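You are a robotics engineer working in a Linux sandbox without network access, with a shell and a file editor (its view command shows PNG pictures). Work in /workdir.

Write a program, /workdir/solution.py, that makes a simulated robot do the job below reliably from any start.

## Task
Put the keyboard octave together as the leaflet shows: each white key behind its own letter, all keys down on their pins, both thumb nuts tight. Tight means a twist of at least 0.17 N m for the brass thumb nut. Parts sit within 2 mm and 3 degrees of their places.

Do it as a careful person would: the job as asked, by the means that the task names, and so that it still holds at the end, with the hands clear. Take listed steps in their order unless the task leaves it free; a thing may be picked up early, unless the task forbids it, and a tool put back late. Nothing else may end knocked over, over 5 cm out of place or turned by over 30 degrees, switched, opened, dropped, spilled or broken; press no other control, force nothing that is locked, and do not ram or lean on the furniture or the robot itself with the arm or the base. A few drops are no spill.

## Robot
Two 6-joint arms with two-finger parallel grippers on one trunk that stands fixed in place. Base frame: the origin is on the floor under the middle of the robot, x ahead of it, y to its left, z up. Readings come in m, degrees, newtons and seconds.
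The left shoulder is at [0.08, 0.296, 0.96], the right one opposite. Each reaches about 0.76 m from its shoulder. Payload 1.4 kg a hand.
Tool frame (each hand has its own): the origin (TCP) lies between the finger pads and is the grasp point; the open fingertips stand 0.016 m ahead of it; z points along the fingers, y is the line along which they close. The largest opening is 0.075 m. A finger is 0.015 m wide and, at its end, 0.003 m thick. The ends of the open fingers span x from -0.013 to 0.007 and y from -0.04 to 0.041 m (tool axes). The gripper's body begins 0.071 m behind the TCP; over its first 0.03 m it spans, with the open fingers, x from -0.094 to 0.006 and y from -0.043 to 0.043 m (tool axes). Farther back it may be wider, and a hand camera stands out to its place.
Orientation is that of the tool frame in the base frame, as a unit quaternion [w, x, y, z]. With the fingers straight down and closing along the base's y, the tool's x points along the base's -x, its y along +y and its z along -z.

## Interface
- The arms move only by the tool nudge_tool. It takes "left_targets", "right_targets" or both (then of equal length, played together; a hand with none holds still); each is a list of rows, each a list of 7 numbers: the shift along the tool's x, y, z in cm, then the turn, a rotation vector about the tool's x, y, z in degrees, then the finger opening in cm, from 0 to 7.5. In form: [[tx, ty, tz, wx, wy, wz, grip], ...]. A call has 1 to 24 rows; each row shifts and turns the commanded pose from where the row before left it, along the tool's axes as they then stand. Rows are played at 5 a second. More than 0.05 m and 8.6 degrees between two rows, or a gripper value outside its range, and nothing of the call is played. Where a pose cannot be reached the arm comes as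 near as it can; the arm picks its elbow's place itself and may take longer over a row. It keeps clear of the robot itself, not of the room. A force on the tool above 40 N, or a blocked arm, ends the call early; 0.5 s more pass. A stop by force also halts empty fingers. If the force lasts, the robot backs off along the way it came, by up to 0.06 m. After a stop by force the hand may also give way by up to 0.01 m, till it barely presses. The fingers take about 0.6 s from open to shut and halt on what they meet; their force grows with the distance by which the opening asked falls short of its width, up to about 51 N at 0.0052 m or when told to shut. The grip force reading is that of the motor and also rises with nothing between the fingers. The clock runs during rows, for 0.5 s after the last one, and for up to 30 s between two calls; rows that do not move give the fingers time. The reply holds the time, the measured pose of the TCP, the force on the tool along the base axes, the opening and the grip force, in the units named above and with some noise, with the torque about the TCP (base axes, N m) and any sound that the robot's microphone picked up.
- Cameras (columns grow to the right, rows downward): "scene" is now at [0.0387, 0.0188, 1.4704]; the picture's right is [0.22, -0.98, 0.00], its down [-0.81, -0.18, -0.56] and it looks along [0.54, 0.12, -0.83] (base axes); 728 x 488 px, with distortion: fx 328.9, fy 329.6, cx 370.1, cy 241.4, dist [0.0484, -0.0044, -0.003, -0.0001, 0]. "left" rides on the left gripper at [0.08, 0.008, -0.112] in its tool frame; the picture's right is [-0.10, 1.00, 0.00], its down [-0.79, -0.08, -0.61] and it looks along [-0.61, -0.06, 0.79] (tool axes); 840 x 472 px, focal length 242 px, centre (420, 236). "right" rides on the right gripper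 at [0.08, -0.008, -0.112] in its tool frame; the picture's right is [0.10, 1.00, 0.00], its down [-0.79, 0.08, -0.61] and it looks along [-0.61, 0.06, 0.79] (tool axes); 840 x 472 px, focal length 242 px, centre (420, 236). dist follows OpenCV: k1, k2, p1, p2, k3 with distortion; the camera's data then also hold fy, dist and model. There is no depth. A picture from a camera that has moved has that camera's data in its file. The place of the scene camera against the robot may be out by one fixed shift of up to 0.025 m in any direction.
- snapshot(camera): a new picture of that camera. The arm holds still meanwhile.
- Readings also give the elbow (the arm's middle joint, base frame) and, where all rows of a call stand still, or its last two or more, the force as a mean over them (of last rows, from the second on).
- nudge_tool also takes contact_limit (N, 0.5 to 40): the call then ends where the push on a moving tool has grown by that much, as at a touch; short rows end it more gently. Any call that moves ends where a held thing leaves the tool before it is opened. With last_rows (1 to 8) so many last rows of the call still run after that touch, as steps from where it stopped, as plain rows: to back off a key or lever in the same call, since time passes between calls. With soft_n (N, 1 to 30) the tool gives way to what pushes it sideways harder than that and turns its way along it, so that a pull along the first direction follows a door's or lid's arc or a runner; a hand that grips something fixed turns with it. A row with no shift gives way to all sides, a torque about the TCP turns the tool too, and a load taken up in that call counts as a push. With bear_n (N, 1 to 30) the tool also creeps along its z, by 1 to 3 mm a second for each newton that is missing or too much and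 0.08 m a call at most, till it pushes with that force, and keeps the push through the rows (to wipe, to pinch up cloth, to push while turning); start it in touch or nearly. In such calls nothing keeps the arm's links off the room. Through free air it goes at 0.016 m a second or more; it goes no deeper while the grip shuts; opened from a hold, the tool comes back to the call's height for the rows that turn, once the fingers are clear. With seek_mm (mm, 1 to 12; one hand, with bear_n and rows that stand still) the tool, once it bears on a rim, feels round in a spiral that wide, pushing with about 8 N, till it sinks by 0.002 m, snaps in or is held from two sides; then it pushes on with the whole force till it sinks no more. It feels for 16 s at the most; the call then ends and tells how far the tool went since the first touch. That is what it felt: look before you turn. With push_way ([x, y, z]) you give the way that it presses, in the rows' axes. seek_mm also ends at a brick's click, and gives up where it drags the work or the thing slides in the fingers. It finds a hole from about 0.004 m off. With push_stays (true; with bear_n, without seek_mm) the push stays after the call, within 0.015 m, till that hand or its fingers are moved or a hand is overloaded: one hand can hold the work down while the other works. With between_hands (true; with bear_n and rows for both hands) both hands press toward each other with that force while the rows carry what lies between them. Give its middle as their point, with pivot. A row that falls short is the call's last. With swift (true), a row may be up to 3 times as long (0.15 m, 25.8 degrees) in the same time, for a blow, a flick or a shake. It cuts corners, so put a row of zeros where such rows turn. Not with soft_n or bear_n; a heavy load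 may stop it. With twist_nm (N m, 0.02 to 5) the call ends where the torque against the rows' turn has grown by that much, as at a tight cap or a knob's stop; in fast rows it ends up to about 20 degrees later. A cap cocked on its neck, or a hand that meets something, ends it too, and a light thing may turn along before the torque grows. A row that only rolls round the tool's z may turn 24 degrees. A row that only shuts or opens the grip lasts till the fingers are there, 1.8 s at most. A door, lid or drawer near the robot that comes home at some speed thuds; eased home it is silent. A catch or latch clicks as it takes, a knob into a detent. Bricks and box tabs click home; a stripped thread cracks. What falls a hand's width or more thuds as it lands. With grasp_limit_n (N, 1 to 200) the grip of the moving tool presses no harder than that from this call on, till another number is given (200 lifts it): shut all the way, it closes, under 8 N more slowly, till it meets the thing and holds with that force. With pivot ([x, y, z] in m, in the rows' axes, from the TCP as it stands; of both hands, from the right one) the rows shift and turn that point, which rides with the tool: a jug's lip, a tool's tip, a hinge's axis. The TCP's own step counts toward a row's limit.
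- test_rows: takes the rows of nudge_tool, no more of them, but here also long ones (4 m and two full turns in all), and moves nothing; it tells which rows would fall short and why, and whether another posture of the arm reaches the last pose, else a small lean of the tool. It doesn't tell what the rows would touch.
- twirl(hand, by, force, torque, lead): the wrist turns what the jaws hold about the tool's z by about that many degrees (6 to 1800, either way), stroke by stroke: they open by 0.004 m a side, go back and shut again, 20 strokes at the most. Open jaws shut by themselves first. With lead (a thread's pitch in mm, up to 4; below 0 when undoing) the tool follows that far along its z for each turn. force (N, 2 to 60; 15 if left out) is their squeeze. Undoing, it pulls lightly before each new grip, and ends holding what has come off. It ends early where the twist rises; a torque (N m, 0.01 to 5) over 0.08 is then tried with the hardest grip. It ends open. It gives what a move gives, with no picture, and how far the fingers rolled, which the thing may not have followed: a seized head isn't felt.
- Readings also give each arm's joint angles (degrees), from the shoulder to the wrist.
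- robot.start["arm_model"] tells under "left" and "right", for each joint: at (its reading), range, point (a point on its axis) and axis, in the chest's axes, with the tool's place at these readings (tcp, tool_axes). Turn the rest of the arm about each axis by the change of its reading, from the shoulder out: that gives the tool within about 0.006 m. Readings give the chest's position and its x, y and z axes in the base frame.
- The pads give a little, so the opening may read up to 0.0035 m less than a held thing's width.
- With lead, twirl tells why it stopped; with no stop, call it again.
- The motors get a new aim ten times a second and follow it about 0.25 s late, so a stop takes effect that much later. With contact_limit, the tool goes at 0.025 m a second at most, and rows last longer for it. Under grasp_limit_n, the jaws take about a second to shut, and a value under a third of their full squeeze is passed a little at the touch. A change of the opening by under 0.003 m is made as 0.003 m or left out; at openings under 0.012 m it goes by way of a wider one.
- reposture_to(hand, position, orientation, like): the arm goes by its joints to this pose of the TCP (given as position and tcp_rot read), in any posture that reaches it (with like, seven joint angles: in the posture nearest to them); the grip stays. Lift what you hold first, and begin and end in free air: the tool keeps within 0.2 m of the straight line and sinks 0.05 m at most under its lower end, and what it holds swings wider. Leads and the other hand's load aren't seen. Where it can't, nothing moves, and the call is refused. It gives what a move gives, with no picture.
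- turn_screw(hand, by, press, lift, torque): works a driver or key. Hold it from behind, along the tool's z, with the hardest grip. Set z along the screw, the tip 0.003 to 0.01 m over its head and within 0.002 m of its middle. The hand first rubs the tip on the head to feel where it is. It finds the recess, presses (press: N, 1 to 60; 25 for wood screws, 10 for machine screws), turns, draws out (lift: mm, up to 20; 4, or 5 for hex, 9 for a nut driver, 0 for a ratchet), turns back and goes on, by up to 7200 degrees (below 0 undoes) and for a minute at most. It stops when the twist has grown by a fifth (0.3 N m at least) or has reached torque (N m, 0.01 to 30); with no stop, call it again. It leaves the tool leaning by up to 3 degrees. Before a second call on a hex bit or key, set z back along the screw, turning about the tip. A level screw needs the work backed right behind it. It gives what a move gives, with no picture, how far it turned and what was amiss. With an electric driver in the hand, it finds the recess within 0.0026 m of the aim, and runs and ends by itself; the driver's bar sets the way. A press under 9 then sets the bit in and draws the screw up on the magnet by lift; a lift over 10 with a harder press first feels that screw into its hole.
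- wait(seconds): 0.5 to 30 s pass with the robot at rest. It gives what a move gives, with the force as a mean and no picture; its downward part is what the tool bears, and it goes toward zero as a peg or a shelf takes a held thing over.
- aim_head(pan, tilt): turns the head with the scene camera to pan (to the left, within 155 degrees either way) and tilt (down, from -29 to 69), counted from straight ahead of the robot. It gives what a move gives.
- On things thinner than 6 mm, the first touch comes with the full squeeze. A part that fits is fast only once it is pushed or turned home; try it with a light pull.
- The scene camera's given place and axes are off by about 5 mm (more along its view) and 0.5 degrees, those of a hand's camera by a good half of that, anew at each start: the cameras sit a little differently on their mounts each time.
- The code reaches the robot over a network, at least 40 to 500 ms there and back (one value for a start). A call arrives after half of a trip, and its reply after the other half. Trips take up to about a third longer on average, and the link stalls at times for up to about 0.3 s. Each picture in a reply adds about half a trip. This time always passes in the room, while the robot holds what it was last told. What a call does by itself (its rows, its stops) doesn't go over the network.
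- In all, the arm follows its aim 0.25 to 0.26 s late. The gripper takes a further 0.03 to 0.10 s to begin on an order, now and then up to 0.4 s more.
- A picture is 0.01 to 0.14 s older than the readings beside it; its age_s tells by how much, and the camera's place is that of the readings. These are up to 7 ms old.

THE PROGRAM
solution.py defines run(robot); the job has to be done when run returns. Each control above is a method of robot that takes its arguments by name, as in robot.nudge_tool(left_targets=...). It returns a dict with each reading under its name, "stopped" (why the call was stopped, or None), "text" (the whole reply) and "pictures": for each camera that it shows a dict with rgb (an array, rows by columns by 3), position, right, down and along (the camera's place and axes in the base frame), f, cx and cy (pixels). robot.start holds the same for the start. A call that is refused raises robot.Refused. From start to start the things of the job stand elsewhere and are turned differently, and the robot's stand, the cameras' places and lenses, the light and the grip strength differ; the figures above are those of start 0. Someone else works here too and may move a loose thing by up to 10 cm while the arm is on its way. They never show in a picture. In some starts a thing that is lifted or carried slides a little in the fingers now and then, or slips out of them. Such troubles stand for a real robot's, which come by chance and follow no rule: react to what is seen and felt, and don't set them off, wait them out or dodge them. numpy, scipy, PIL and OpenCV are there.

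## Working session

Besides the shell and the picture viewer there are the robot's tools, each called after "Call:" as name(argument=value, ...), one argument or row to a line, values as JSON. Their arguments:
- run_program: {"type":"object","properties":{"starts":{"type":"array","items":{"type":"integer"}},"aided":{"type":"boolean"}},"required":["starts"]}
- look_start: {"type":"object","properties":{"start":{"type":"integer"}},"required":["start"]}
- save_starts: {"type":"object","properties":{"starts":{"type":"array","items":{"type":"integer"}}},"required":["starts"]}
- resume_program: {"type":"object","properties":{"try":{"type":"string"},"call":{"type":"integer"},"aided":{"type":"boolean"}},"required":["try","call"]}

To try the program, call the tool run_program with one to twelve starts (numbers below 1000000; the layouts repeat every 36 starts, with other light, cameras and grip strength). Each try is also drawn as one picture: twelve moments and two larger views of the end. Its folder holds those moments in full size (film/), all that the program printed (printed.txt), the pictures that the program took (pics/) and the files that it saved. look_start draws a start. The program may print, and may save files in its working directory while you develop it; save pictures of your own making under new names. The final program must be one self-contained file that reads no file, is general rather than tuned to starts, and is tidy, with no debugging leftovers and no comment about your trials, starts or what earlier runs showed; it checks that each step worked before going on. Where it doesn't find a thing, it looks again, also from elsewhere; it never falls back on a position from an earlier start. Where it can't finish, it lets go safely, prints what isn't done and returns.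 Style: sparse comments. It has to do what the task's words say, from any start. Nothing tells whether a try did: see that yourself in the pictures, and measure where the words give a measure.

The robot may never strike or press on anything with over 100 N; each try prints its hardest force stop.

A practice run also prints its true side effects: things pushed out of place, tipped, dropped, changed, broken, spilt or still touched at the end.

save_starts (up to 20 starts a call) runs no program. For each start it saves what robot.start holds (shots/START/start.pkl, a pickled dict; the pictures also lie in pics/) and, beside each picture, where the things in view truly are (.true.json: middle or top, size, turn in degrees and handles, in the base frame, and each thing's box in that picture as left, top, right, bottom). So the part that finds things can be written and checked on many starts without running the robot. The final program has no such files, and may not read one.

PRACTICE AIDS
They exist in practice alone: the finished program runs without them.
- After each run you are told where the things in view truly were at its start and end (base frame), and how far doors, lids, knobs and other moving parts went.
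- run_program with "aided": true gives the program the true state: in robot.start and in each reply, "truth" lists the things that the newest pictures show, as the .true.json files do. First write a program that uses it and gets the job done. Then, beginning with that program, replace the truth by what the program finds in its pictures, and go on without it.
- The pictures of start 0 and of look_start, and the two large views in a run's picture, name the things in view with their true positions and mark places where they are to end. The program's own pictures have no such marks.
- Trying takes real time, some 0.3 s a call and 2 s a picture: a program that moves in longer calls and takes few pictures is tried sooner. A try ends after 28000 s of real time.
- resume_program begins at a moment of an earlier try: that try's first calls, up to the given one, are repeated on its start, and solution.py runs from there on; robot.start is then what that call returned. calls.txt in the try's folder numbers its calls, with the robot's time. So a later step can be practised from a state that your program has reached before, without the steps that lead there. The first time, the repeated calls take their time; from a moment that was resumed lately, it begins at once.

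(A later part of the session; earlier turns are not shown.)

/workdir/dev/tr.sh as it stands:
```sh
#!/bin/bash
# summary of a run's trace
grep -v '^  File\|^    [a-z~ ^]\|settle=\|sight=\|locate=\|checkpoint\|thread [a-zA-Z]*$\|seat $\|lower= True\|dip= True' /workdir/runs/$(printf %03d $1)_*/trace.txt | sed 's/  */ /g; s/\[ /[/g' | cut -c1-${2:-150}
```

```bash
cd /workdir && dev/tr.sh 15 130
```

```text
 135 264 carry D(683,442,8)0.00 left cost 2.2 tilt 42 at [-20. 0. 4.] -> None
 145 280 pick= open 14.1 score 0.93 in hand [-0.02 0.16 2.28 -0.16 -0.24 0.55]
 159 298 inspect= [-0.08 0.18 -0.37 -0.11 0.11 -0.17] 0.97
 159 298 carry= True real 31
 159 298 carry E(513,465,-12)0.00 left cost 0.5 tilt 20 at [-25. 0. 4.] -> None
 161 304 locate RAISED Mislaid('the key E is not where it was')
 161 304 pick RAISED Mislaid('the key E is not where it was')
 161 304 carry RAISED Mislaid('the key E is not where it was')
 166 314 survey= frame [460.33 131.62 -1.43] 0.93 A(653,285,0)0.00 G(685,349,5)0.00 F(465,301,0)0.00 E(571,450,-13)0.00 B(464,407,
 166 314 carry E(571,450,-13)0.00 left cost 0.7 tilt 28 at [-23. 0. 4.] -> None
 176 336 pick= open 11.8 score 0.96 in hand [0.15 -0.11 0.64 -0.02 0.27 -0.22]
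 208 369 inspect= [-0.2 -0.16 0.19 -0.06 0.24 -0.06] 1.00
 208 369 carry= True real 96
 208 369 carry F(465,301,0)0.00 left cost 0.4 tilt 20 at [-25. 0. 10.] -> None
 216 380 pick= open 11.8 score 0.94 in hand [1.34 0.01 1.2 0.17 -0.23 0.14]
 236 402 inspect= [-0.04 -0.17 0.31 -0.46 0.03 -0.55] 0.98
 236 402 carry= True real 128
 236 402 carry G(685,349,5)0.00 left cost 1.9 tilt 42 at [-20. 0. 4.] -> None
 250 421 pick= open 11.0 score 0.93 in hand [1.76 0.08 3.57 -0.03 -0.58 0.25]
 253 428 STOPPED stopped in row 4 (left hand): the force on the tool passed its limit at 54 N (the readings are from after the sto
 254 429 thread RAISED Stopped('the left arm stopped (stopped in row 4 (left hand): the force on the tool passed its limit at 54 N
 254 429 carry RAISED Stopped('the left arm stopped (stopped in row 4 (left hand): the force on the tool passed its limit at 54 N 
 254 429 Traceback (most recent call last):
sol.Stopped: the left arm stopped (stopped in row 4 (left hand): the force on the tool passed its limit at 54 N (the readings are 

During handling of the above exception, another exception occurred:

Traceback (most recent call last):
AttributeError: 'Hand' object has no attribute 'put_back'
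```

```bash
cd /workdir && ls && wc -l src/*.py dev/*.py && cat solution.py && cat dev/main.py
```

```text
dev
pics
runs
shots
solution.py
src
start0
   165 src/a_geo.py
   124 src/b_shapes.py
   262 src/c_vis.py
    92 src/d_kin.py
   231 src/e_arm.py
   101 src/f_see.py
   249 src/g_plan.py
   226 src/h_map.py
   470 src/j_job.py
    30 dev/armerr.py
    32 dev/armfit.py
    35 dev/ba0.py
    46 dev/cal.py
    28 dev/cal_finger.py
    46 dev/cal_frame.py
    75 dev/cal_parts.py
    22 dev/cal_parts2.py
    24 dev/cal_parts3.py
    29 dev/cal_parts4.py
    46 dev/cal_parts5.py
    27 dev/cal_pins.py
    16 dev/crop.py
    36 dev/dv.py
    50 dev/ex.py
    89 dev/lib0.py
    79 dev/main.py
    21 dev/replay.py
    21 dev/rt.py
    10 dev/sh.py
    41 dev/simplan.py
     4 dev/sub.py
    22 dev/t_map.py
    29 dev/truthfit.py
  2778 total
exec(open('/workdir/dev/main.py').read())
def run(robot):
    job=restore(robot,'/workdir/runs/013_start0/ck0135.pkl'); b=job.bench
    b.fitted=[('C',S.seats()[0][2])]; b.frame.shape=S.frame_shape(); b.frame.shape.join(S.SHAPES['C'],S.seats()[0][2])
    def work():
        while job.bench.todo[0][1]!='nut': job.persist(job.fit_next)
    guarded(work)
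import sys,glob,types,pickle,time,os,traceback
os.environ['OMP_NUM_THREADS']='1'
sys.path.insert(0,'/workdir/dev')
S=types.ModuleType('sol'); sys.modules['sol']=S
for _f in sorted(glob.glob('/workdir/src/*.py')): exec(compile(open(_f).read(),_f,'exec'),S.__dict__)
import numpy as np, cv2
from lib0 import Log
np.set_printoptions(suppress=True,linewidth=220,precision=2)
_src=open('/workdir/dev/dv.py').read(); exec(_src[_src.index('def tw('):_src.index('def sheet(')],S.__dict__); tw=S.tw
class G: n=0; t=0; depth=0; out=None; last=None; seat=None; t0=time.time(); pics=True; job=None
def say(*a):
    if G.out is None: G.out=open('trace.txt','a')
    print('%4d %4.0f'%(G.n,G.t),' '*G.depth,*a,file=G.out,flush=True)
class L2(Log):
    def put(s,name,kw,r):
        Log.put(s,name,kw,r); G.n+=name!='start'; G.t=r.get('t',G.t)
        if r.get('stopped'): say('STOPPED',r['stopped'])
        for line in r.get('text','').splitlines():
            if any(w in line.lower() for w in ('sound','heard','out of reach')): say('TEXT',line[:200])
_fit=S.fit
def fit(scenes,*a):
    G.last=scenes[0]; return _fit(scenes,*a)
S.fit=fit
def overlay(tag):
    if G.pics and G.last:
        e=S.Edges(*G.last); e.search(1.5)
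        if len(e.uv)>3: cv2.imwrite('d%04d_%s.jpg'%(G.n,tag),S.draw(e,2,flip=G.last[0].size[0]>800),[1,88])
def wrapm(cls,name,before=None,after=None,pic=False):
    f=getattr(cls,name)
    def g(self,*a,**k):
        if before: say(name,before(self,*a,**k))
        G.depth+=1; n=G.n
        try: r=f(self,*a,**k)
        except Exception as e:
            G.depth-=1; say(name,'RAISED',repr(e))
            if pic: overlay(name+'X')
            raise
        G.depth-=1
        if after:
            x=after(self,r,*a,**k)
            if x is not None: say(name+'=',x)
        if pic: overlay(name)
        return r
    setattr(cls,name,g)
def rel(h): return '' if h.held is None or G.seat is None else '%s'%tw(S.inv(G.seat)@h.pose@h.held.local)
def P(p): return '%s(%d,%d,%d)%.2f'%(p.kind,*p.middle[:2],S.heading(p.world),p.merit)
def setseat(h,seat): G.seat=seat; return h.held.kind
def setfix(h,*a): G.fix=h.fix; return ''
H,J=S.Hand,S.Job
wrapm(J,'survey',None,lambda j,r:'frame %s %.2f '%(tw(j.bench.frame.world)[[0,1,5]],j.bench.frame.score)+' '.join(map(P,j.bench.loose))+' missing %s'%j.bench.missing())
wrapm(J,'carry',lambda j,part,leg,seat:'%s %s cost %.1f tilt %d at %s -> %s'%(P(part),leg[1].name,leg[0],leg[2].tilt,S.apply(leg[2].pose,S.TIP).round(),None if leg[4] is None else tw(leg[4])[[0,1,5]].round()),lambda j,r,*a:'%s real %.0f'%(r,time.time()-G.t0))
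wrapm(H,'calibrate',None,lambda h,r:'%s off %s base %s'%(h.name,h.offsets,tw(h.base)))
wrapm(H,'locate',None,lambda h,r,part,reach:'%.2f/%d fix %s yaw %.1f'%(G.last[1][0].score,G.last[1][0].seen,h.fix[:3,3],S.heading(part.world)),True)
wrapm(H,'pick',None,lambda h,r,*a:r and 'open %.1f score %.2f in hand %s'%(h.opening,h.held.score,tw(h.grasp.pose@h.held.local)),True)
wrapm(H,'thread',setseat)
wrapm(H,'seat',lambda h,*s:'')
wrapm(H,'sight',None,lambda h,r,*a,**k:'%s fr %.2f'%(rel(h),h.bench.frame.score)+('' if h.held is None else ' held %.2f %s'%(h.held.score,tw(h.grasp.pose@h.held.local)[[0,2,4]])),True)
for m in('settle','dip','lower'): wrapm(S.Arm,m,None,lambda h,r,*a,**k:'%s %s'%(r,rel(h)) if h.held is not None else None)
wrapm(H,'inspect',None,lambda h,r,*a:'%s %.2f'%(tw(r),G.last[1][0].score),True)
for m in('press','drag','pull_frame','set_down'): wrapm(H,m,lambda h,*a:h.name)
wrapm(S.Arm,'haul',lambda h,g:'open %.1f'%h.opening,lambda h,r,g:tw(S.inv(g)@h.pose))
def save(job):
    r=job.robot
    for o in [job]+job.hands: o.robot=None
    keep=[h.reply for h in job.hands]
    for h in job.hands: h.reply={k:v for k,v in h.reply.items() if k!='pictures'}
    pickle.dump((job,G.n),open('ck%04d.pkl'%G.n,'wb'))
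    for o in [job]+job.hands: o.robot=r
    say('checkpoint',G.n,len(job.bench.todo))
def restore(robot,path):
    job,G.n=pickle.load(open(path,'rb')); r=L2(robot)
    for o in [job]+job.hands: o.robot=r
    return job
_p=J.persist
def persist(self,*a): _p(self,*a); save(self)
J.persist=persist
def guarded(f):
    try: f()
    except Exception as e: say(traceback.format_exc()); print('ENDED',repr(e))
```

```bash
cd /workdir && cat src/a_geo.py src/b_shapes.py
```

```text
"""Assembles the keyboard octave. Lengths are in mm and poses are 4 x 4 matrices unless a name says otherwise."""
import cv2
import numpy as np
from scipy.optimize import linear_sum_assignment
from scipy.spatial import ConvexHull, cKDTree
from scipy.spatial.transform import Rotation

TABLE = 740.0
EYE = np.eye(4)
UP = np.array([0.0, 0.0, 1.0])


class Trouble(Exception):
    """A step did not work."""


# ---------------------------------------------------------------- geometry

def rot(vector):
    return cv2.Rodrigues(np.asarray(vector, float))[0]


def rotvec(matrix):
    return Rotation.from_matrix(matrix).as_rotvec()


def pose(place=(0, 0, 0), axes=None):
    out = np.eye(4)
    out[:3, 3] = place
    if axes is not None:
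        out[:3, :3] = axes
    return out


def shift(x=0.0, y=0.0, z=0.0):
    return pose((x, y, z))


def turn(x=0.0, y=0.0, z=0.0):
    return pose(axes=rot(np.radians([x, y, z])))


def inv(t):
    return pose(-t[:3, :3].T @ t[:3, 3], t[:3, :3].T)


def apply(t, points):
    return np.asarray(points, float) @ t[:3, :3].T + t[:3, 3]


def twist(t):
    return np.r_[t[:3, 3], rotvec(t[:3, :3])]


def untwist(v):
    return pose(v[:3], rot(v[3:]))


def unit(v):
    return v / np.maximum(np.linalg.norm(v, axis=-1, keepdims=True), 1e-9)


def heading(t):
    return np.degrees(np.arctan2(t[1, 0], t[0, 0]))


def wrap(angle):
    return (angle + 180.0) % 360.0 - 180.0


def angle_of(t):
    return np.degrees(np.linalg.norm(rotvec(t[:3, :3])))


def spread(mm, degrees):
    return np.r_[np.ones(3) * mm, np.radians(np.ones(3) * degrees)]


class Shape:
    """Convex solids that hide things, and the edges that show in a picture."""

    def __init__(self, step=2.5):
        self.step = step
        self.solids, self.corners, self.rods = [], [], []
        self.points, self.tangents, self.lines = np.zeros((0, 3)), np.zeros((0, 3)), np.zeros(0, int)

    def add_edge(self, points, tangents):
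        number = self.lines[-1] + 1 if len(self.lines) else 0
        self.points = np.vstack([self.points, points])
        self.tangents = np.vstack([self.tangents, np.broadcast_to(tangents, points.shape)])
        self.lines = np.r_[self.lines, np.full(len(points), number)]

    def line(self, a, b):
        a, b = np.array(a, float), np.array(b, float)
        count = max(1, int(np.linalg.norm(b - a) / self.step + 0.013))
        self.add_edge(a + np.outer((np.arange(count) + 1.0) / (count + 1), b - a), unit(b - a))

    def loop(self, corners):
        for a, b in zip(corners, np.roll(corners, -1, axis=0)):
            self.line(a, b)

    def ring(self, x, y, z, radius, count=16):
        a = np.arange(count) * 2 * np.pi / count
        self.add_edge(np.c_[x + radius * np.cos(a), y + radius * np.sin(a), np.full(count, z)],
                      np.c_[-np.sin(a), np.cos(a), 0 * a])

    def solid(self, corners):
        corners = np.array(corners, float)
        planes = ConvexHull(corners).equations
        self.solids.append(planes[np.unique(planes.round(4), axis=0, return_index=True)[1]])
        self.corners.append(corners)

    def block(self, x0, x1, y0, y1, z0, z1):
        self.solid([(x, y, z) for x in (x0, x1) for y in (y0, y1) for z in (z0, z1)])

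    def outline(self, corners, z0, z1, foot=True):
        self.loop([(x, y, z1) for x, y in corners])
        if foot:
            self.loop([(x, y, z0) for x, y in corners])
            for x, y in corners:
                self.line((x, y, z0), (x, y, z1))

    def box(self, x0, x1, y0, y1, z0, z1, foot=True):
        self.block(x0, x1, y0, y1, z0, z1)
        self.outline([(x0, y0), (x1, y0), (x1, y1), (x0, y1)], z0, z1, foot)

    def rod(self, x, y, z0, z1, radius, sides=0):
        count = max(2, int((z1 - z0) / self.step + 0.013))
        self.rods += [(x, y, z0 + (z1 - z0) * (i + 0.5) / count, radius) for i in range(count)]
        if sides:
            a = np.arange(sides) * 2 * np.pi / sides
            self.solid([(x + radius * np.cos(b), y + radius * np.sin(b), z) for b in a for z in (z0, z1)])

    def join(self, other, place):
        for line in np.unique(other.lines):
            self.add_edge(apply(place, other.points[other.lines == line]), other.tangents[other.lines == line] @ place[:3, :3].T)
        for corners in other.corners:
            self.solid(apply(place, corners))
        self.rods += [(*apply(place, rod[:3]), rod[3]) for rod in other.rods]

    def edges(self, eye):
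        """Edge points, their directions and line numbers as seen from eye."""
        if not self.rods:
            return self.points, self.tangents, self.lines
        rods = np.array(self.rods)
        way = eye[:2] - rods[:, :2]
        sine = rods[:, 3:] / np.linalg.norm(way, axis=1, keepdims=True)
        way = unit(way)
        across = way[:, ::-1] * [-1, 1] * np.sqrt(np.maximum(1 - sine ** 2, 0))
        sides = [np.c_[rods[:, :2] + rods[:, 3:] * (way * sine + s * across), rods[:, 2]] for s in (1, -1)]
        number = 1000 + 2 * np.cumsum(np.r_[0, np.abs(np.diff(rods[:, [0, 1, 3]], axis=0)).sum(1) > 1e-6])
        return (np.vstack([self.points] + sides), np.vstack([self.tangents, np.tile(UP, (2 * len(rods), 1))]),
                np.r_[self.lines, number, number + 1])

    def hides(self, eye, points, margin):
        hidden = np.zeros(len(points), bool)
        rays = points - eye
        for planes in self.solids:
            height = planes[:, :3] @ eye + planes[:, 3] - margin
            rate = rays @ planes[:, :3].T
            cut = -height / np.where(np.abs(rate) < 1e-9, 1e-9, rate)
            enter = np.where(rate <= -1e-9, cut, 0.0).max(1)
            leave = np.where(rate > -1e-9, cut, 1.0).min(1)
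            hidden |= np.maximum(enter, 0.0) < np.minimum(leave, 1.0)
        return hidden


# ---------------------------------------------------------------- the parts
# x runs to the back of the keyboard and y to its left. A part's origin lies under its rear hole.

LETTERS = "CDEFGAB"
PITCH = 23.6
BOARD, FELT = 20.9, 24.9
PIN_X, PIN_TOP, GUIDE_TOP = 58.85, 48.3, 34.5
DOT_X = -106.15
STUD_X, STUD_Y, STUD_TOP = 75.2, 97.8, 66.0
DOWEL_X, DOWEL_TOP = -45.4, 38.0
WHITE_Y = [75.74, 47.2, 18.66, 4.94, -22.07, -48.73, -75.74]
BLACK_Y = [62.07, 32.33, -8.73, -35.4, -62.07]
TAILS = [12.73, 15.1, 12.73, 12.73, 12.06, 12.06, 12.73]
CHEEK_TOP = BOARD + 21.4
RAIL_TOP = CHEEK_TOP + 12.0


def head_y(i):
    return (3 - i) * PITCH - WHITE_Y[i]


def frame_shape():
    s = Shape()
    s.box(-90.2, 90.2, -114, 114, 4, BOARD)
    for x0, x1 in ((-57.25, -35.7), (-6.95, 10.5), (49.5, 80.9)):
        s.box(x0, x1, -82.1, 82.1, BOARD, FELT)
    for i in range(7):
        s.ring(-78.5, (3 - i) * PITCH, BOARD, 7.5, 20)
    for y in WHITE_Y + BLACK_Y:
        s.rod(PIN_X, y, FELT + 2, PIN_TOP - 2.5, 1.2)
    for side in (1, -1):
        s.rod(DOWEL_X, side * STUD_Y, BOARD + 1, DOWEL_TOP - 3, 3.0, 8)
        s.rod(STUD_X, side * STUD_Y, BOARD + 1, STUD_TOP - 1.5, 3.0, 8)
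    return s


def white_shape(i):
    s, t, y = Shape(), TAILS[i] / 2, head_y(i)
    s.block(-78.7, 26.25, -t, t, 0, 16)
    s.block(-124.5, -78.15, y - 11.27, y + 11.27, 0, 16)
    outline = [(26.25, -t), (26.25, t), (-78.15, t), (-78.15, y + 11.27), (-124.5, y + 11.27), (-124.5, y - 11.27),
               (-78.15, y - 11.27), (-78.15, -t)]
    s.outline([(x, v) for x, v in outline if x != -78.15 or abs(y + np.sign(v) * (11.27 - t)) > 1], 0, 16)
    s.line((-8.2, -t, 16), (-8.2, t, 16))
    s.ring(0, 0, 16, 2.05, 8)
    s.ring(DOT_X, y, 16, 7.86, 20)
    return s


def black_shape():
    s = Shape()
    s.box(-76.8, 26.2, -6.23, 6.23, 0, 15.95)
    s.block(-75.7, -3.5, -5.2, 5.2, 15.9, 27.75)
    top = [(-75.7, -5.2), (-3.5, -5.2), (-3.5, 5.2), (-75.7, 5.2)]
    s.outline(top, 0, 27.75, foot=False)
    for x, y in top:
        s.line((x, y, 16), (x, y, 27.75))
    return s


def cheek_shape():
    s = Shape()
    s.box(-135.55, 15.1, -13.38, 13.38, 0, CHEEK_TOP - BOARD)
    for x in (0, DOWEL_X - STUD_X):
        s.ring(x, 0, CHEEK_TOP - BOARD, 3.5, 12)
    return s


def rail_shape():
    """Its origin lies under its middle, and x runs along it."""
    s = Shape()
    s.box(-111.1, 111.1, -8.88, 8.88, 0, 12)
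    for x in (STUD_Y, -STUD_Y):
        s.ring(x, 0, 12, 3.67, 12)
    return s


def nut_shape():
    s = Shape()
    s.rod(0, 0, 0, 14, 11.7, 24)
    s.ring(0, 0, 14, 11.86, 28)
    s.ring(0, 0, 0, 11.86, 28)
    s.ring(0, 0, 14, 3.07, 8)
    return s


def finger_shape(side):
    """In the tool's axes, with the pad at y = 0."""
    s = Shape(2.0)
    at = lambda x, y, z: (x, side * y, z)
    s.line(at(6.2, 3.03, 15.2), at(6.3, 7.7, -11.45))
    s.line(at(6.3, 7.7, -11.45), at(6.61, 20.16, -41.94))
    s.line(at(-7.73, -0.38, 13.02), at(-45.0, 1.9, -29.15))
    s.line(at(5.08, 0.32, 17.15), at(-7.73, -0.38, 13.02))
    s.line(at(5.08, 1.92, 17.15), at(5.08, 0.12, 17.15))
    return s


def hand_shape(opening):
    s = Shape()
    for side in (1, -1):
        at = lambda x, y, z: (x, side * (opening / 2 + y), z)
        waist = [at(6.3, 1, -11.5), at(6.3, 7.7, -11.5), at(-29.5, 1, -11.5), at(-29.5, 7.7, -11.5)]
        s.solid(waist + [at(6, 0, 17), at(6, 2.7, 17), at(-7.7, -0.3, 13), at(-7.7, 3.2, 13)])
        s.solid(waist + [at(7, 2, -62), at(7, 23, -48), at(7, 24, -62), at(-74, 3, -62), at(-74, 24, -62)])
    s.block(-94, 12, -43 - opening / 4, 43 + opening / 4, -101, -57)
    s.block(-80, -8, -34, 34, -200, -101)
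    return s


def leaflet_shape():
    s = Shape(6.0)
    card = [(0, -212, 0), (0, 212, 0), (151, 212, 261), (151, -212, 261)]
    s.loop(card)
    s.solid(card + [(230, -212, 0), (230, 212, 0)])
    return s


SHAPES = {"black": black_shape(), "cheek": cheek_shape(), "rail": rail_shape(), "nut": nut_shape(),
          "frame": frame_shape(), "leaflet": leaflet_shape(), **{k: white_shape(i) for i, k in enumerate(LETTERS)}}
LIKENESS = {"cheek": [EYE, shift(DOWEL_X - STUD_X) @ turn(z=180)], "rail": [EYE, turn(z=180)],
            "nut": [turn(z=a) for a in range(0, 360, 20)]}
```

```bash
cd /workdir && cat src/j_job.py
```

```text
# ---------------------------------------------------------------- the job

TIP = np.array([6.0, 0.0, 17.0])
PARKED = np.array([-78.0, 6.0, 92.0, 70.0, 90.0, 0.0])
OUTLOOKS = [(-30, 0, 150, 0, 15, 75), (-50, 40, 130, -25, 25, 30), (-60, -40, 130, 25, 5, 75), (-20, 20, 125, -10, 35, 14),
            (-70, 0, 170, 40, 10, 50), (-50, 0, 130, -40, 10, 75)]
IN_HAND = np.r_[2.0, 0.5, 2.0, np.radians([0.5, 2.0, 0.5])]
DETOURS = [(0, 0), (0, 0), (-0.9, 0), (0.9, 0), (0, 0.8), (0, -0.8), (-1.8, 0), (1.8, 0), (-1, 1), (1, -1), (-1, -1), (1, 1)]


class Mislaid(Trouble):
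    """A thing is not where it was thought to be."""


def fitting(kind):
    """The part's first hole, a point at its other end, the heights at which these meet something,
    and the height at which the fingers let go."""
    if kind == "cheek":
        return (0, 0, 0), (DOWEL_X - STUD_X, 0, 0), STUD_TOP - BOARD, 20.0, 8.0
    if kind == "rail":
        return (-STUD_Y, 0, 0), (STUD_Y, 0, 0), STUD_TOP - CHEEK_TOP, STUD_TOP - CHEEK_TOP, 3.0
    if kind == "nut":
        return (0, 0, 0), (0, 0, 0), STUD_TOP - RAIL_TOP, 0.0, 0.0
    return (0, 0, 0), (-75 if kind == "black" else -120, 0, 0), PIN_TOP - FELT, 16.0, 6.8 if kind == "F" else 0.5


class Hand(Arm):
    """An arm at work on the bench."""

    def __init__(self, robot, name, bench):
        super().__init__(robot, name)
        self.bench, self.parked, self.frame_fix = bench, False, EYE
        self.target = self.held = self.grasp = None

    def points(self):
        out = hand_points(self, max(self.opening, self.grip))
        return out if self.held is None else np.vstack([out, apply(self.held.local, hull_points(self.held.kind))])

    def travel(self, goal):
        """Goes to a pose or to joint readings, raised by the shoulder as far as it takes to clear everything."""
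        end = goal if goal.ndim == 1 else self.joints(goal, 1.0)
        if end is None:
            raise Trouble(f"the {self.name} arm can't reach its goal")
        relief, points, lift = self.bench.relief(), self.points(), np.zeros(6)
        way = np.linspace(self.q, end, 30)
        while lift[1] > -24 and relief.room(np.array([self.model(q + lift) for q in way]), points, 2).min() < 10:
            lift[1] -= 1.5
        self.parked = False
        self.swing(*([way[0] + lift, end + lift, end] if lift.any() else [end]))
        self.check_hold()

    def park(self):
        if not self.parked:
            self.swing(self.q - [0, np.clip((980 - self.pose[2, 3]) / 8, 0, 22), 0, 0, 0, 0], PARKED)
            self.parked = True

    def widest(self, goal, openings):
        """The first of these openings at which the hand has room at a pose."""
        relief = self.bench.relief(self.target)
        return next((o for o in openings if relief.room(goal[None], hand_points(self, o + 3))[0] > 0), openings[-1])

    def calibrate(self):
        """Learns the errors of the arm and its camera from pictures of the fingers and the bare frame."""
        frame, shots, sights, agreeing = self.bench.frame, [], [], 0
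        centre = frame.world[:3, 3]
        bearing = np.degrees(np.arctan2(*(centre - self.chain.points[0])[1::-1]))
        for x, y, z, yaw, tilt, opening in OUTLOOKS:
            goals = (shift(*centre) @ turn(z=0.6 * bearing) @ shift(x - back, y, z) @ grip_axes(yaw, tilt) for back in range(0, 300, 20))
            end = next((q for q in map(self.joints, goals) if q is not None), None)
            if end is not None:
                self.grip, self.parked = opening, False
                self.swing(end)
                shots.append((*self.look((20, 4)), self.q, self.opening))
        if len(shots) < 4:
            raise Trouble("the frame is out of reach")
        fit_mount(self, [(shot[0], shot[4]) for shot in shots])
        for view, tool, hand, q, _ in shots:
            tool.local = tool.prior = self.model(q)
            find_hand(view, tool, frame, [hand], (17, 3.2) if len(sights) < 2 else (5, 1.2))
            fit([(view, [frame], [hand])], (2, 1.5, 1.5))
            if frame.score > 0.7:
                sights.append((q, tool))
                agreeing = fit_arm(self, sights)
        self.park()
        if agreeing < 4:
            raise Mislaid(f"the {self.name} camera doesn't make out the frame")

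    def locate(self, part, reach):
        """Looks at a part on the table and ties the arm's model to it."""
        view, tool, hand = self.look()
        tool.sigma, expected, others, found = None, part.middle, self.bench.things(part), []
        spans = [(reach, 1.25)] * 2 + [(0, 0)] * 3 + [(0.6 * reach * (part.kind != "nut"), 1.2)]
        for flip in [EYE] + [reversal(part.kind)] * (part.kind == "black" and reach > 5):
            seen = Part(part.kind, part.local @ flip)
            seen.sigma = np.r_[8, 8, 0.3 * reach + 1, np.radians([0.4, 0.4, 8])]
            find(view, seen, [], [hand] + [o for o in others if o is self.bench.frame], spans)
            found.append(seen)
        seen = max(found, key=lambda item: item.score)
        if seen.score < 0.6 or seen.seen < 12:
            self.bench.doubts.append(expected)
            raise Mislaid(f"the {describe(part.kind)} is not where it was")
        error = expected - seen.middle
        self.fix, part.local = shift(*error) @ self.fix, shift(*error) @ seen.local
        if part.kind in LETTERS and view.shows(apply(seen.world, [(DOT_X, 0, 17)]), [hand])[0]:
            if LETTERS[hue_misses(view, seen, LETTERS).argmin()] != part.kind:
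                raise Mislaid(f"the {describe(part.kind)} has another key's dot")
        return seen is found[0]

    def pick(self, part, grasp):
        """Takes a part from the table. It is False if the part turns out to lie the other way round."""
        goal, self.fix, self.target = part.world @ grasp.pose, EYE, part
        self.grip = self.widest(shift(z=35) @ goal, [60, 45, grasp.width + 12])
        self.travel(shift(z=40) @ goal)
        if not self.locate(part, 15):
            return False
        self.grip = self.widest(part.world @ grasp.pose, grasp.width + np.array([20, 15, 10]))
        self.move(shift(z=max(16, 32 - grasp.tip)) @ part.world @ grasp.pose, pace=15)
        self.locate(part, 4)
        goal = part.world @ grasp.pose
        self.move(shift(z=12) @ goal, goal, pace=8)
        self.settle(goal, TIP, (2, 1.5, 0.9, 1.5, 1.5, 1.5), tries=6)
        self.squeeze(0)
        x, _, z = (inv(self.pose @ inv(grasp.pose)) @ part.world)[:3, 3]
        self.bench.loose.remove(part)
        self.held, self.grasp = Part(part.kind, inv(grasp.pose) @ shift(x, 0, z)), grasp
        self.check_hold()
        self.move(shift(z=30) @ self.pose, pace=12)
        self.held.merit = 1.0
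        self.find_held(*self.look())
        return True

    def check_hold(self):
        if self.held is not None and abs(self.opening + 1 - self.grasp.width) > 3:
            kind, self.held = self.held.kind, None
            raise Mislaid(f"the {describe(kind)} is not between the fingers")

    def find_held(self, view, tool, hand):
        """Finds how the part lies in the fingers, and searches if it has slid."""
        self.check_hold()
        held, sigma, found = self.held, tool.sigma, []
        held.parent, held.sigma, tool.sigma = tool, IN_HAND, None
        x, _, z, _, pitch, _ = twist(self.grasp.pose @ held.local)
        start = inv(self.grasp.pose) @ untwist(np.array([x, 0, z, 0, pitch, 0]))
        for reach in (0, 6, 22):
            held.local = held.prior = start
            if reach:
                find(view, held, [], [hand], [(reach, 1.25), (0, 0), (0.6 * reach, 1.5), (0, 0), (reach, 2), (0, 0)])
            else:
                fit([(view, [held], [hand])], (3, 2, 1.5))
            found.append((held.score - 0.003 * reach, held.local, held.prior))
            if held.score > 0.88 * held.merit:
                break
        held.score, held.local, held.prior = max(found, key=lambda item: item[0])
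        held.merit, tool.sigma = held.score, sigma
        if held.score < 0.45:
            raise Trouble(f"the {describe(held.kind)} can't be made out in the fingers")

    def let_go(self):
        self.relax()
        self.squeeze(self.grasp.width + 5)
        self.held = None
        self.move(shift(z=36) @ self.pose, pace=10)

    def set_down(self, place):
        kind = self.held.kind
        self.travel(shift(z=35) @ place @ inv(self.held.local))
        self.find_held(*self.look())
        local = self.held.local
        self.move(shift(z=12) @ place @ inv(local), pace=10)
        self.settle(shift(z=12) @ place @ inv(local), apply(local, middle_of(kind)), (2, 2, 3, 1, 1, 1), tries=5)
        self.move(shift(z=-4) @ place @ inv(local), pace=5, learn=False)
        lying = self.pose @ local
        self.bench.loose.append(Part(kind, shift(*lying[:2, 3], TABLE) @ turn(z=heading(lying))))
        self.let_go()

    def drag(self, part, first, last):
        """Draws a part nearer with the shut fingers on its top."""
        self.grip, self.fix, self.target = 50, EYE, part
        spot = apply(inv(part.world) @ first, TIP)
        self.travel(shift(z=30) @ first)
        self.locate(part, 15)
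        first = shift(*apply(part.world, spot) - apply(first, TIP)) @ first
        self.squeeze(0)
        self.move(shift(z=6) @ first, pace=10)
        self.settle(shift(z=6) @ first, TIP, (2, 2, 2, 3, 3, 3), tries=5)
        self.move(shift(z=-8) @ first, pace=6, learn=False)
        self.follow([self.joints(shift(z=-8) @ between(first, last, s), 0.0) for s in paces(first, last, 10, True)], learn=False)
        self.move(shift(z=35) @ self.pose, pace=12)

    def sight(self, wide=False, extra=()):
        """Looks at the frame and what is held, and ties the arm's model to the frame."""
        view, tool, hand = self.look((4.0, 0.8) if wide else (2.0, 0.4))
        frame, bodies = self.bench.frame, list(extra)
        if self.held is not None:
            self.find_held(view, tool, hand)
            bodies.append(self.held)
        if wide:
            seen = Node(frame.world, frame.shape, sigma=np.r_[3, 3, 3, np.radians([0.5, 0.5, 1])])
            find(view, seen, [], bodies + [hand], [(7.5, 1.25), (7.5, 1.25), (4, 2), (0, 0), (0, 0), (1.2, 1.2)])
            tool.local = tool.prior = frame.world @ inv(seen.world) @ tool.local
        fixed = self.bench.bodies()
        fit([(view, fixed + bodies, [hand])], (2.5, 1.5, 1.5))
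        frame.score = np.average([body.score for body in fixed], weights=[body.seen + 0.01 for body in fixed])
        if frame.score < 0.55:
            raise Mislaid("the frame is not where it was")
        self.frame_fix = self.fix = tool.local @ inv(self.pose) @ self.fix
        return view, hand

    def align(self, place, point, scale, glide):
        """Brings a point of the held part to where it is when the part has this pose."""
        for turn_number in range(5):
            goal, at = place @ inv(self.held.local), apply(self.held.local, point)
            miss = self.miss(goal, at, scale, glide)[0]
            if np.abs(miss).max() < 1.3:
                return
            if np.abs(self.miss(goal, at, (3, 3, 3, 2, 2, 2))[0]).max() > 1:
                self.move(goal, pace=6, learn=False)
            self.settle(goal, at, scale, glide)
            self.sight()

    def height(self, point, seat):
        return apply(inv(seat) @ self.pose @ self.held.local, point)[2]

    def thread(self, seat):
        """Gets the held part's first hole over its pin."""
        kind = self.held.kind
        hole, _, meets, _, _ = fitting(kind)
        lean = shift(*hole) @ turn(y=-2.2 * (kind == "rail")) @ shift(*np.negative(hole))
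        self.fix = self.frame_fix
        self.travel(seat @ shift(z=meets + 14) @ lean @ inv(self.held.local))
        self.sight(wide=True)
        for x, y in DETOURS:
            arc = self.arc(apply(self.held.local, hole))
            hover = shift(*arc * 3 / arc[2]) @ seat @ shift(x, y, meets) @ lean
            self.align(hover, hole, (0.35, 0.35, 1.0, 1.0, 1.0, 0.6), True)
            self.dip(apply(self.held.local, hole), seat[2, 3] + meets - 3)
            self.sight()
            if self.height(hole, seat) < meets - 1.6 or kind == "nut":
                return x, y
            self.move(shift(z=1) @ hover @ inv(self.held.local), pace=5, learn=False)
            self.sight()
        raise Trouble(f"the {describe(kind)} doesn't go onto its pin")

    def seat(self, seat, detour):
        """Lines the threaded part up and lowers it."""
        kind = self.held.kind
        hole, end, _, meets, rest = fitting(kind)
        about = lambda t: shift(*hole) @ t @ shift(*np.negative(hole))
        length = end[0] - hole[0]
        for side in (0, 0, 0.6, -0.6, 1.2, -1.2, 1.8, -1.8):
            aside = shift(*detour) @ about(turn(z=np.degrees((side - detour[1]) / length)))
            lean = shift(z=-7.5) @ about(turn(y=-2.2)) if kind == "rail" else EYE
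            self.align(seat @ shift(z=meets + 2.5) @ aside @ lean, hole, (1.2, 0.9, 1.3, 1.0, 0.8, np.degrees(0.45 / abs(length))), False)
            self.lower(seat @ shift(z=rest) @ aside @ inv(self.held.local), apply(self.held.local, hole))
            self.sight()
            if max(self.height(hole, seat), self.height(end, seat)) < max(rest + 3, 7.5):
                return
        raise Trouble(f"the {describe(kind)} doesn't go down")

    def inspect(self, kind, seat):
        """The pose of a fitted part against its seat."""
        part = Part(kind, seat)
        part.sigma = np.r_[1, 1, 4, np.radians([1, 3, 1])]
        view, hand = self.sight(extra=[Node(seat, part.shape, margin=3.0, weight=0.0)])
        find(view, part, [self.bench.frame], [hand], [(0, 0), (0, 0), (10, 1), (0, 0), (5, 1), (0, 0)])
        if part.score < 0.5:
            raise Mislaid(f"the {describe(kind)} is not on its seat")
        return inv(seat) @ part.world

    def press(self, place, tilt):
        """Pushes down on a spot with the shut fingers."""
        goal = place @ finger_pose(0, 0, 0, 0, tilt)
        self.squeeze(0)
        self.move(shift(z=16) @ goal, pace=12)
        self.settle(shift(z=16) @ goal, TIP, (2, 1, 2, 3, 3, 3), tries=6)
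        self.move(shift(z=-16) @ goal, pace=5, learn=False)
        self.move(shift(z=36) @ goal, pace=12)

    def insert(self, seat):
        kind, grasp = self.held.kind, self.grasp
        hole, end = fitting(kind)[:2]
        self.seat(seat, self.thread(seat))
        self.let_go()
        for attempt in range(4):
            self.squeeze(60)
            lying = self.inspect(kind, seat)
            heights = apply(lying, [hole, end])[:, 2]
            if heights.max() < 1.3:
                return
            spot = np.add(hole, np.subtract(end, hole) * (0.3 if heights[0] > heights[1] else 0.6))
            self.press(seat @ shift(*spot[:2], np.vstack(SHAPES[kind].corners)[:, 2].max()), grasp.tilt)
        raise Trouble(f"the {describe(kind)} stays up")

    def pull_frame(self, goal):
        """Slides the bare frame to a pose, holding it by two of its front pins."""
        frame, self.fix = self.bench.frame, self.frame_fix
        grasp = pinch(self, [frame.world, goal])[1]
        self.grip = 62
        self.travel(shift(z=45) @ frame.world @ grasp.pose)
        self.sight(wide=True)
        self.move(shift(z=14) @ frame.world @ grasp.pose, pace=10)
        self.sight()
        self.move(frame.world @ grasp.pose, pace=6)
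        self.settle(frame.world @ grasp.pose, TIP, (1.5, 1.5, 0.8, 2, 2, 1.5))
        self.squeeze(0)
        if abs(self.opening + 1 - grasp.width) < 3:
            self.haul(goal @ inv(frame.world) @ self.pose)
        self.squeeze(62)
        self.move(shift(z=45) @ self.pose, pace=12)


def pinch(arm, places):
    """The cost and the grasp with which an arm holds the frame best at all these places."""
    grasps = [Grasp(-48.5, FELT + 1.8, tilt, 50.6) for tilt in range(8, 50, 4)]
    return min(((strain(arm, np.array(places) @ g.pose, g.width).max() + g.cost, g) for g in grasps), key=lambda item: item[0])


def describe(kind):
    return {"black": "black key", "cheek": "cheek block", "rail": "stop rail", "nut": "thumb nut"}.get(kind, f"key {kind}")


class Job:
    def __init__(self, robot):
        self.robot, self.bench = robot, Bench()
        self.hands = [Hand(robot, name, self.bench) for name in ("left", "right")]

    def only(self, hand):
        for other in self.hands:
            if other is not hand:
                other.park()
        return hand

    def scene(self):
        picture = self.robot.snapshot(camera="scene")["pictures"]["scene"]
        return View(picture, Node(self.bench.head_fix @ camera_pose(picture)))

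    def survey(self):
        """Finds the frame and the parts anew."""
        bench, (pan, tilt) = self.bench, self.robot.start["head pan, tilt"]
        self.only(None)
        bench.loose = []
        for aside in (0, 15, -15):
            if aside:
                self.robot.aim_head(pan=pan + aside, tilt=tilt)
            chart = Chart(self.scene())
            if not bench.find_frame(chart):
                continue
            first = bench.table is None
            if first:
                bench.level(chart.view, [bench.frame])
                bench.find_table(chart)
            bench.find_parts(chart)
            if first:
                bench.level(chart.view, bench.things(bench.leaflet))
                bench.find_table(chart)
                bench.find_ground(chart)
            if not bench.missing():
                break
        if aside:
            self.robot.aim_head(pan=pan, tilt=tilt)
        if bench.table is None:
            raise Trouble("the frame is not to be seen")

    def calibrate(self, hand):
        before = self.bench.frame.world
        self.only(hand).calibrate()
        if not self.bench.find_frame(Chart(self.scene())) or np.linalg.norm((self.bench.frame.world - before)[:3, 3]) > 4:
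            raise Mislaid("the frame has been moved")
        return True

    def carry(self, part, leg, seat):
        """Does one leg of a part's way. It is True once the part is fitted."""
        _, hand, grasp, part.local, place = leg
        if not self.only(hand).pick(part, grasp):
            return False
        if place is not None:
            hand.set_down(place)
            return False
        options = seat @ alike(part.kind)
        seat = options[strain(hand, options @ grasp.pose, grasp.width).argmin()]
        if part.kind == "nut":
            hand.screw(seat)
        else:
            hand.insert(seat)
        self.bench.mount()
        return True

    def fit_next(self):
        bench = self.bench
        _, kind, seat = bench.todo[0]
        seat, legs = bench.frame.world @ seat, []
        parts = sorted((part for part in bench.loose if part.kind == kind), key=lambda part: part.middle[0])
        if not parts:
            raise Mislaid(f"no {describe(kind)} is to be seen")
        planners = [Planner(self.hands, kind, bench.relief(part), bench.ground) for part in parts]
        for part, planner in zip(parts, planners):
            leg = planner.carry(part.world, seat)
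            legs += [(part, leg)] if leg else []
            if leg and leg[0] < 4:
                break
        if legs:
            return self.carry(*min(legs, key=lambda item: item[1][0]), seat)
        for part, planner in zip(parts, planners):
            way = planner.drag(part.world)
            if way:
                self.only(way[0]).drag(part, *way[1:])
                self.survey()
                return False
        raise Trouble(f"the {describe(kind)} is out of reach")

    def fetch_frame(self):
        """Clears a lane and draws the frame within easy reach of both arms."""
        bench, options = self.bench, []
        here = bench.frame.world
        for x in np.r_[np.arange(450.0, here[0, 3] - 15, 6.0), here[0, 3]]:
            goal = Part("frame", shift(x - here[0, 3]) @ here)
            lane = widen(Relief.patch(np.vstack([apply(t, goal.shape.corners[0]) for t in (here, goal.world)])), 6)
            blockers = [p for p in bench.loose if x < here[0, 3] and Relief.sample(lane, p.world[None], hull_points(p.kind))[0].any()]
            if x == here[0, 3] or bench.table[footprint(goal)].all():
                options.append((((x - 440) / 25) ** 2 + 2 * len(blockers), goal, lane, blockers))
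        for _, goal, lane, blockers in sorted(options, key=lambda option: option[0]):
            for part in sorted(blockers, key=lambda item: item.kind != "rail")[:1]:
                seat = next(seat for _, kind, seat in bench.todo if kind == part.kind)
                planner = Planner(self.hands, part.kind, bench.relief(part, [goal]), bench.ground & ~widen(lane, 6), True)
                leg = planner.carry(part.world, goal.world @ seat, bench.relief(part))
                if leg:
                    return self.carry(part, leg, None)
            if not blockers:
                if goal.world[0, 3] == here[0, 3]:
                    return True
                self.only(min(self.hands, key=lambda hand: pinch(hand, [here, goal.world])[0])).pull_frame(goal.world)
                self.survey()
                return bench.frame.world[0, 3] < goal.world[0, 3] + 12

    def recover(self):
        for hand in self.hands:
            if hand.held is not None:
                hand.put_back()
            elif not hand.parked:
                hand.squeeze(max(hand.grip, hand.opening + 6))
                hand.move(shift(z=40) @ hand.pose, pace=12)
        self.survey()

    def persist(self, step, *arguments):
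        """Repeats a step till it is done, and looks round again after each trouble."""
        troubles = 0
        for _ in range(16):
            try:
                if step(*arguments):
                    return
            except Trouble as trouble:
                troubles += 1
                if troubles > 5:
                    raise
                print(f"Looking again: {trouble}.")
                self.recover()
        raise Trouble("a step doesn't come to an end")

    def prepare(self):
        self.survey()
        for hand in self.hands:
            self.persist(self.calibrate, hand)
        self.persist(self.fetch_frame)

    def assemble(self):
        while self.bench.todo:
            self.persist(self.fit_next)
        self.only(None)
```

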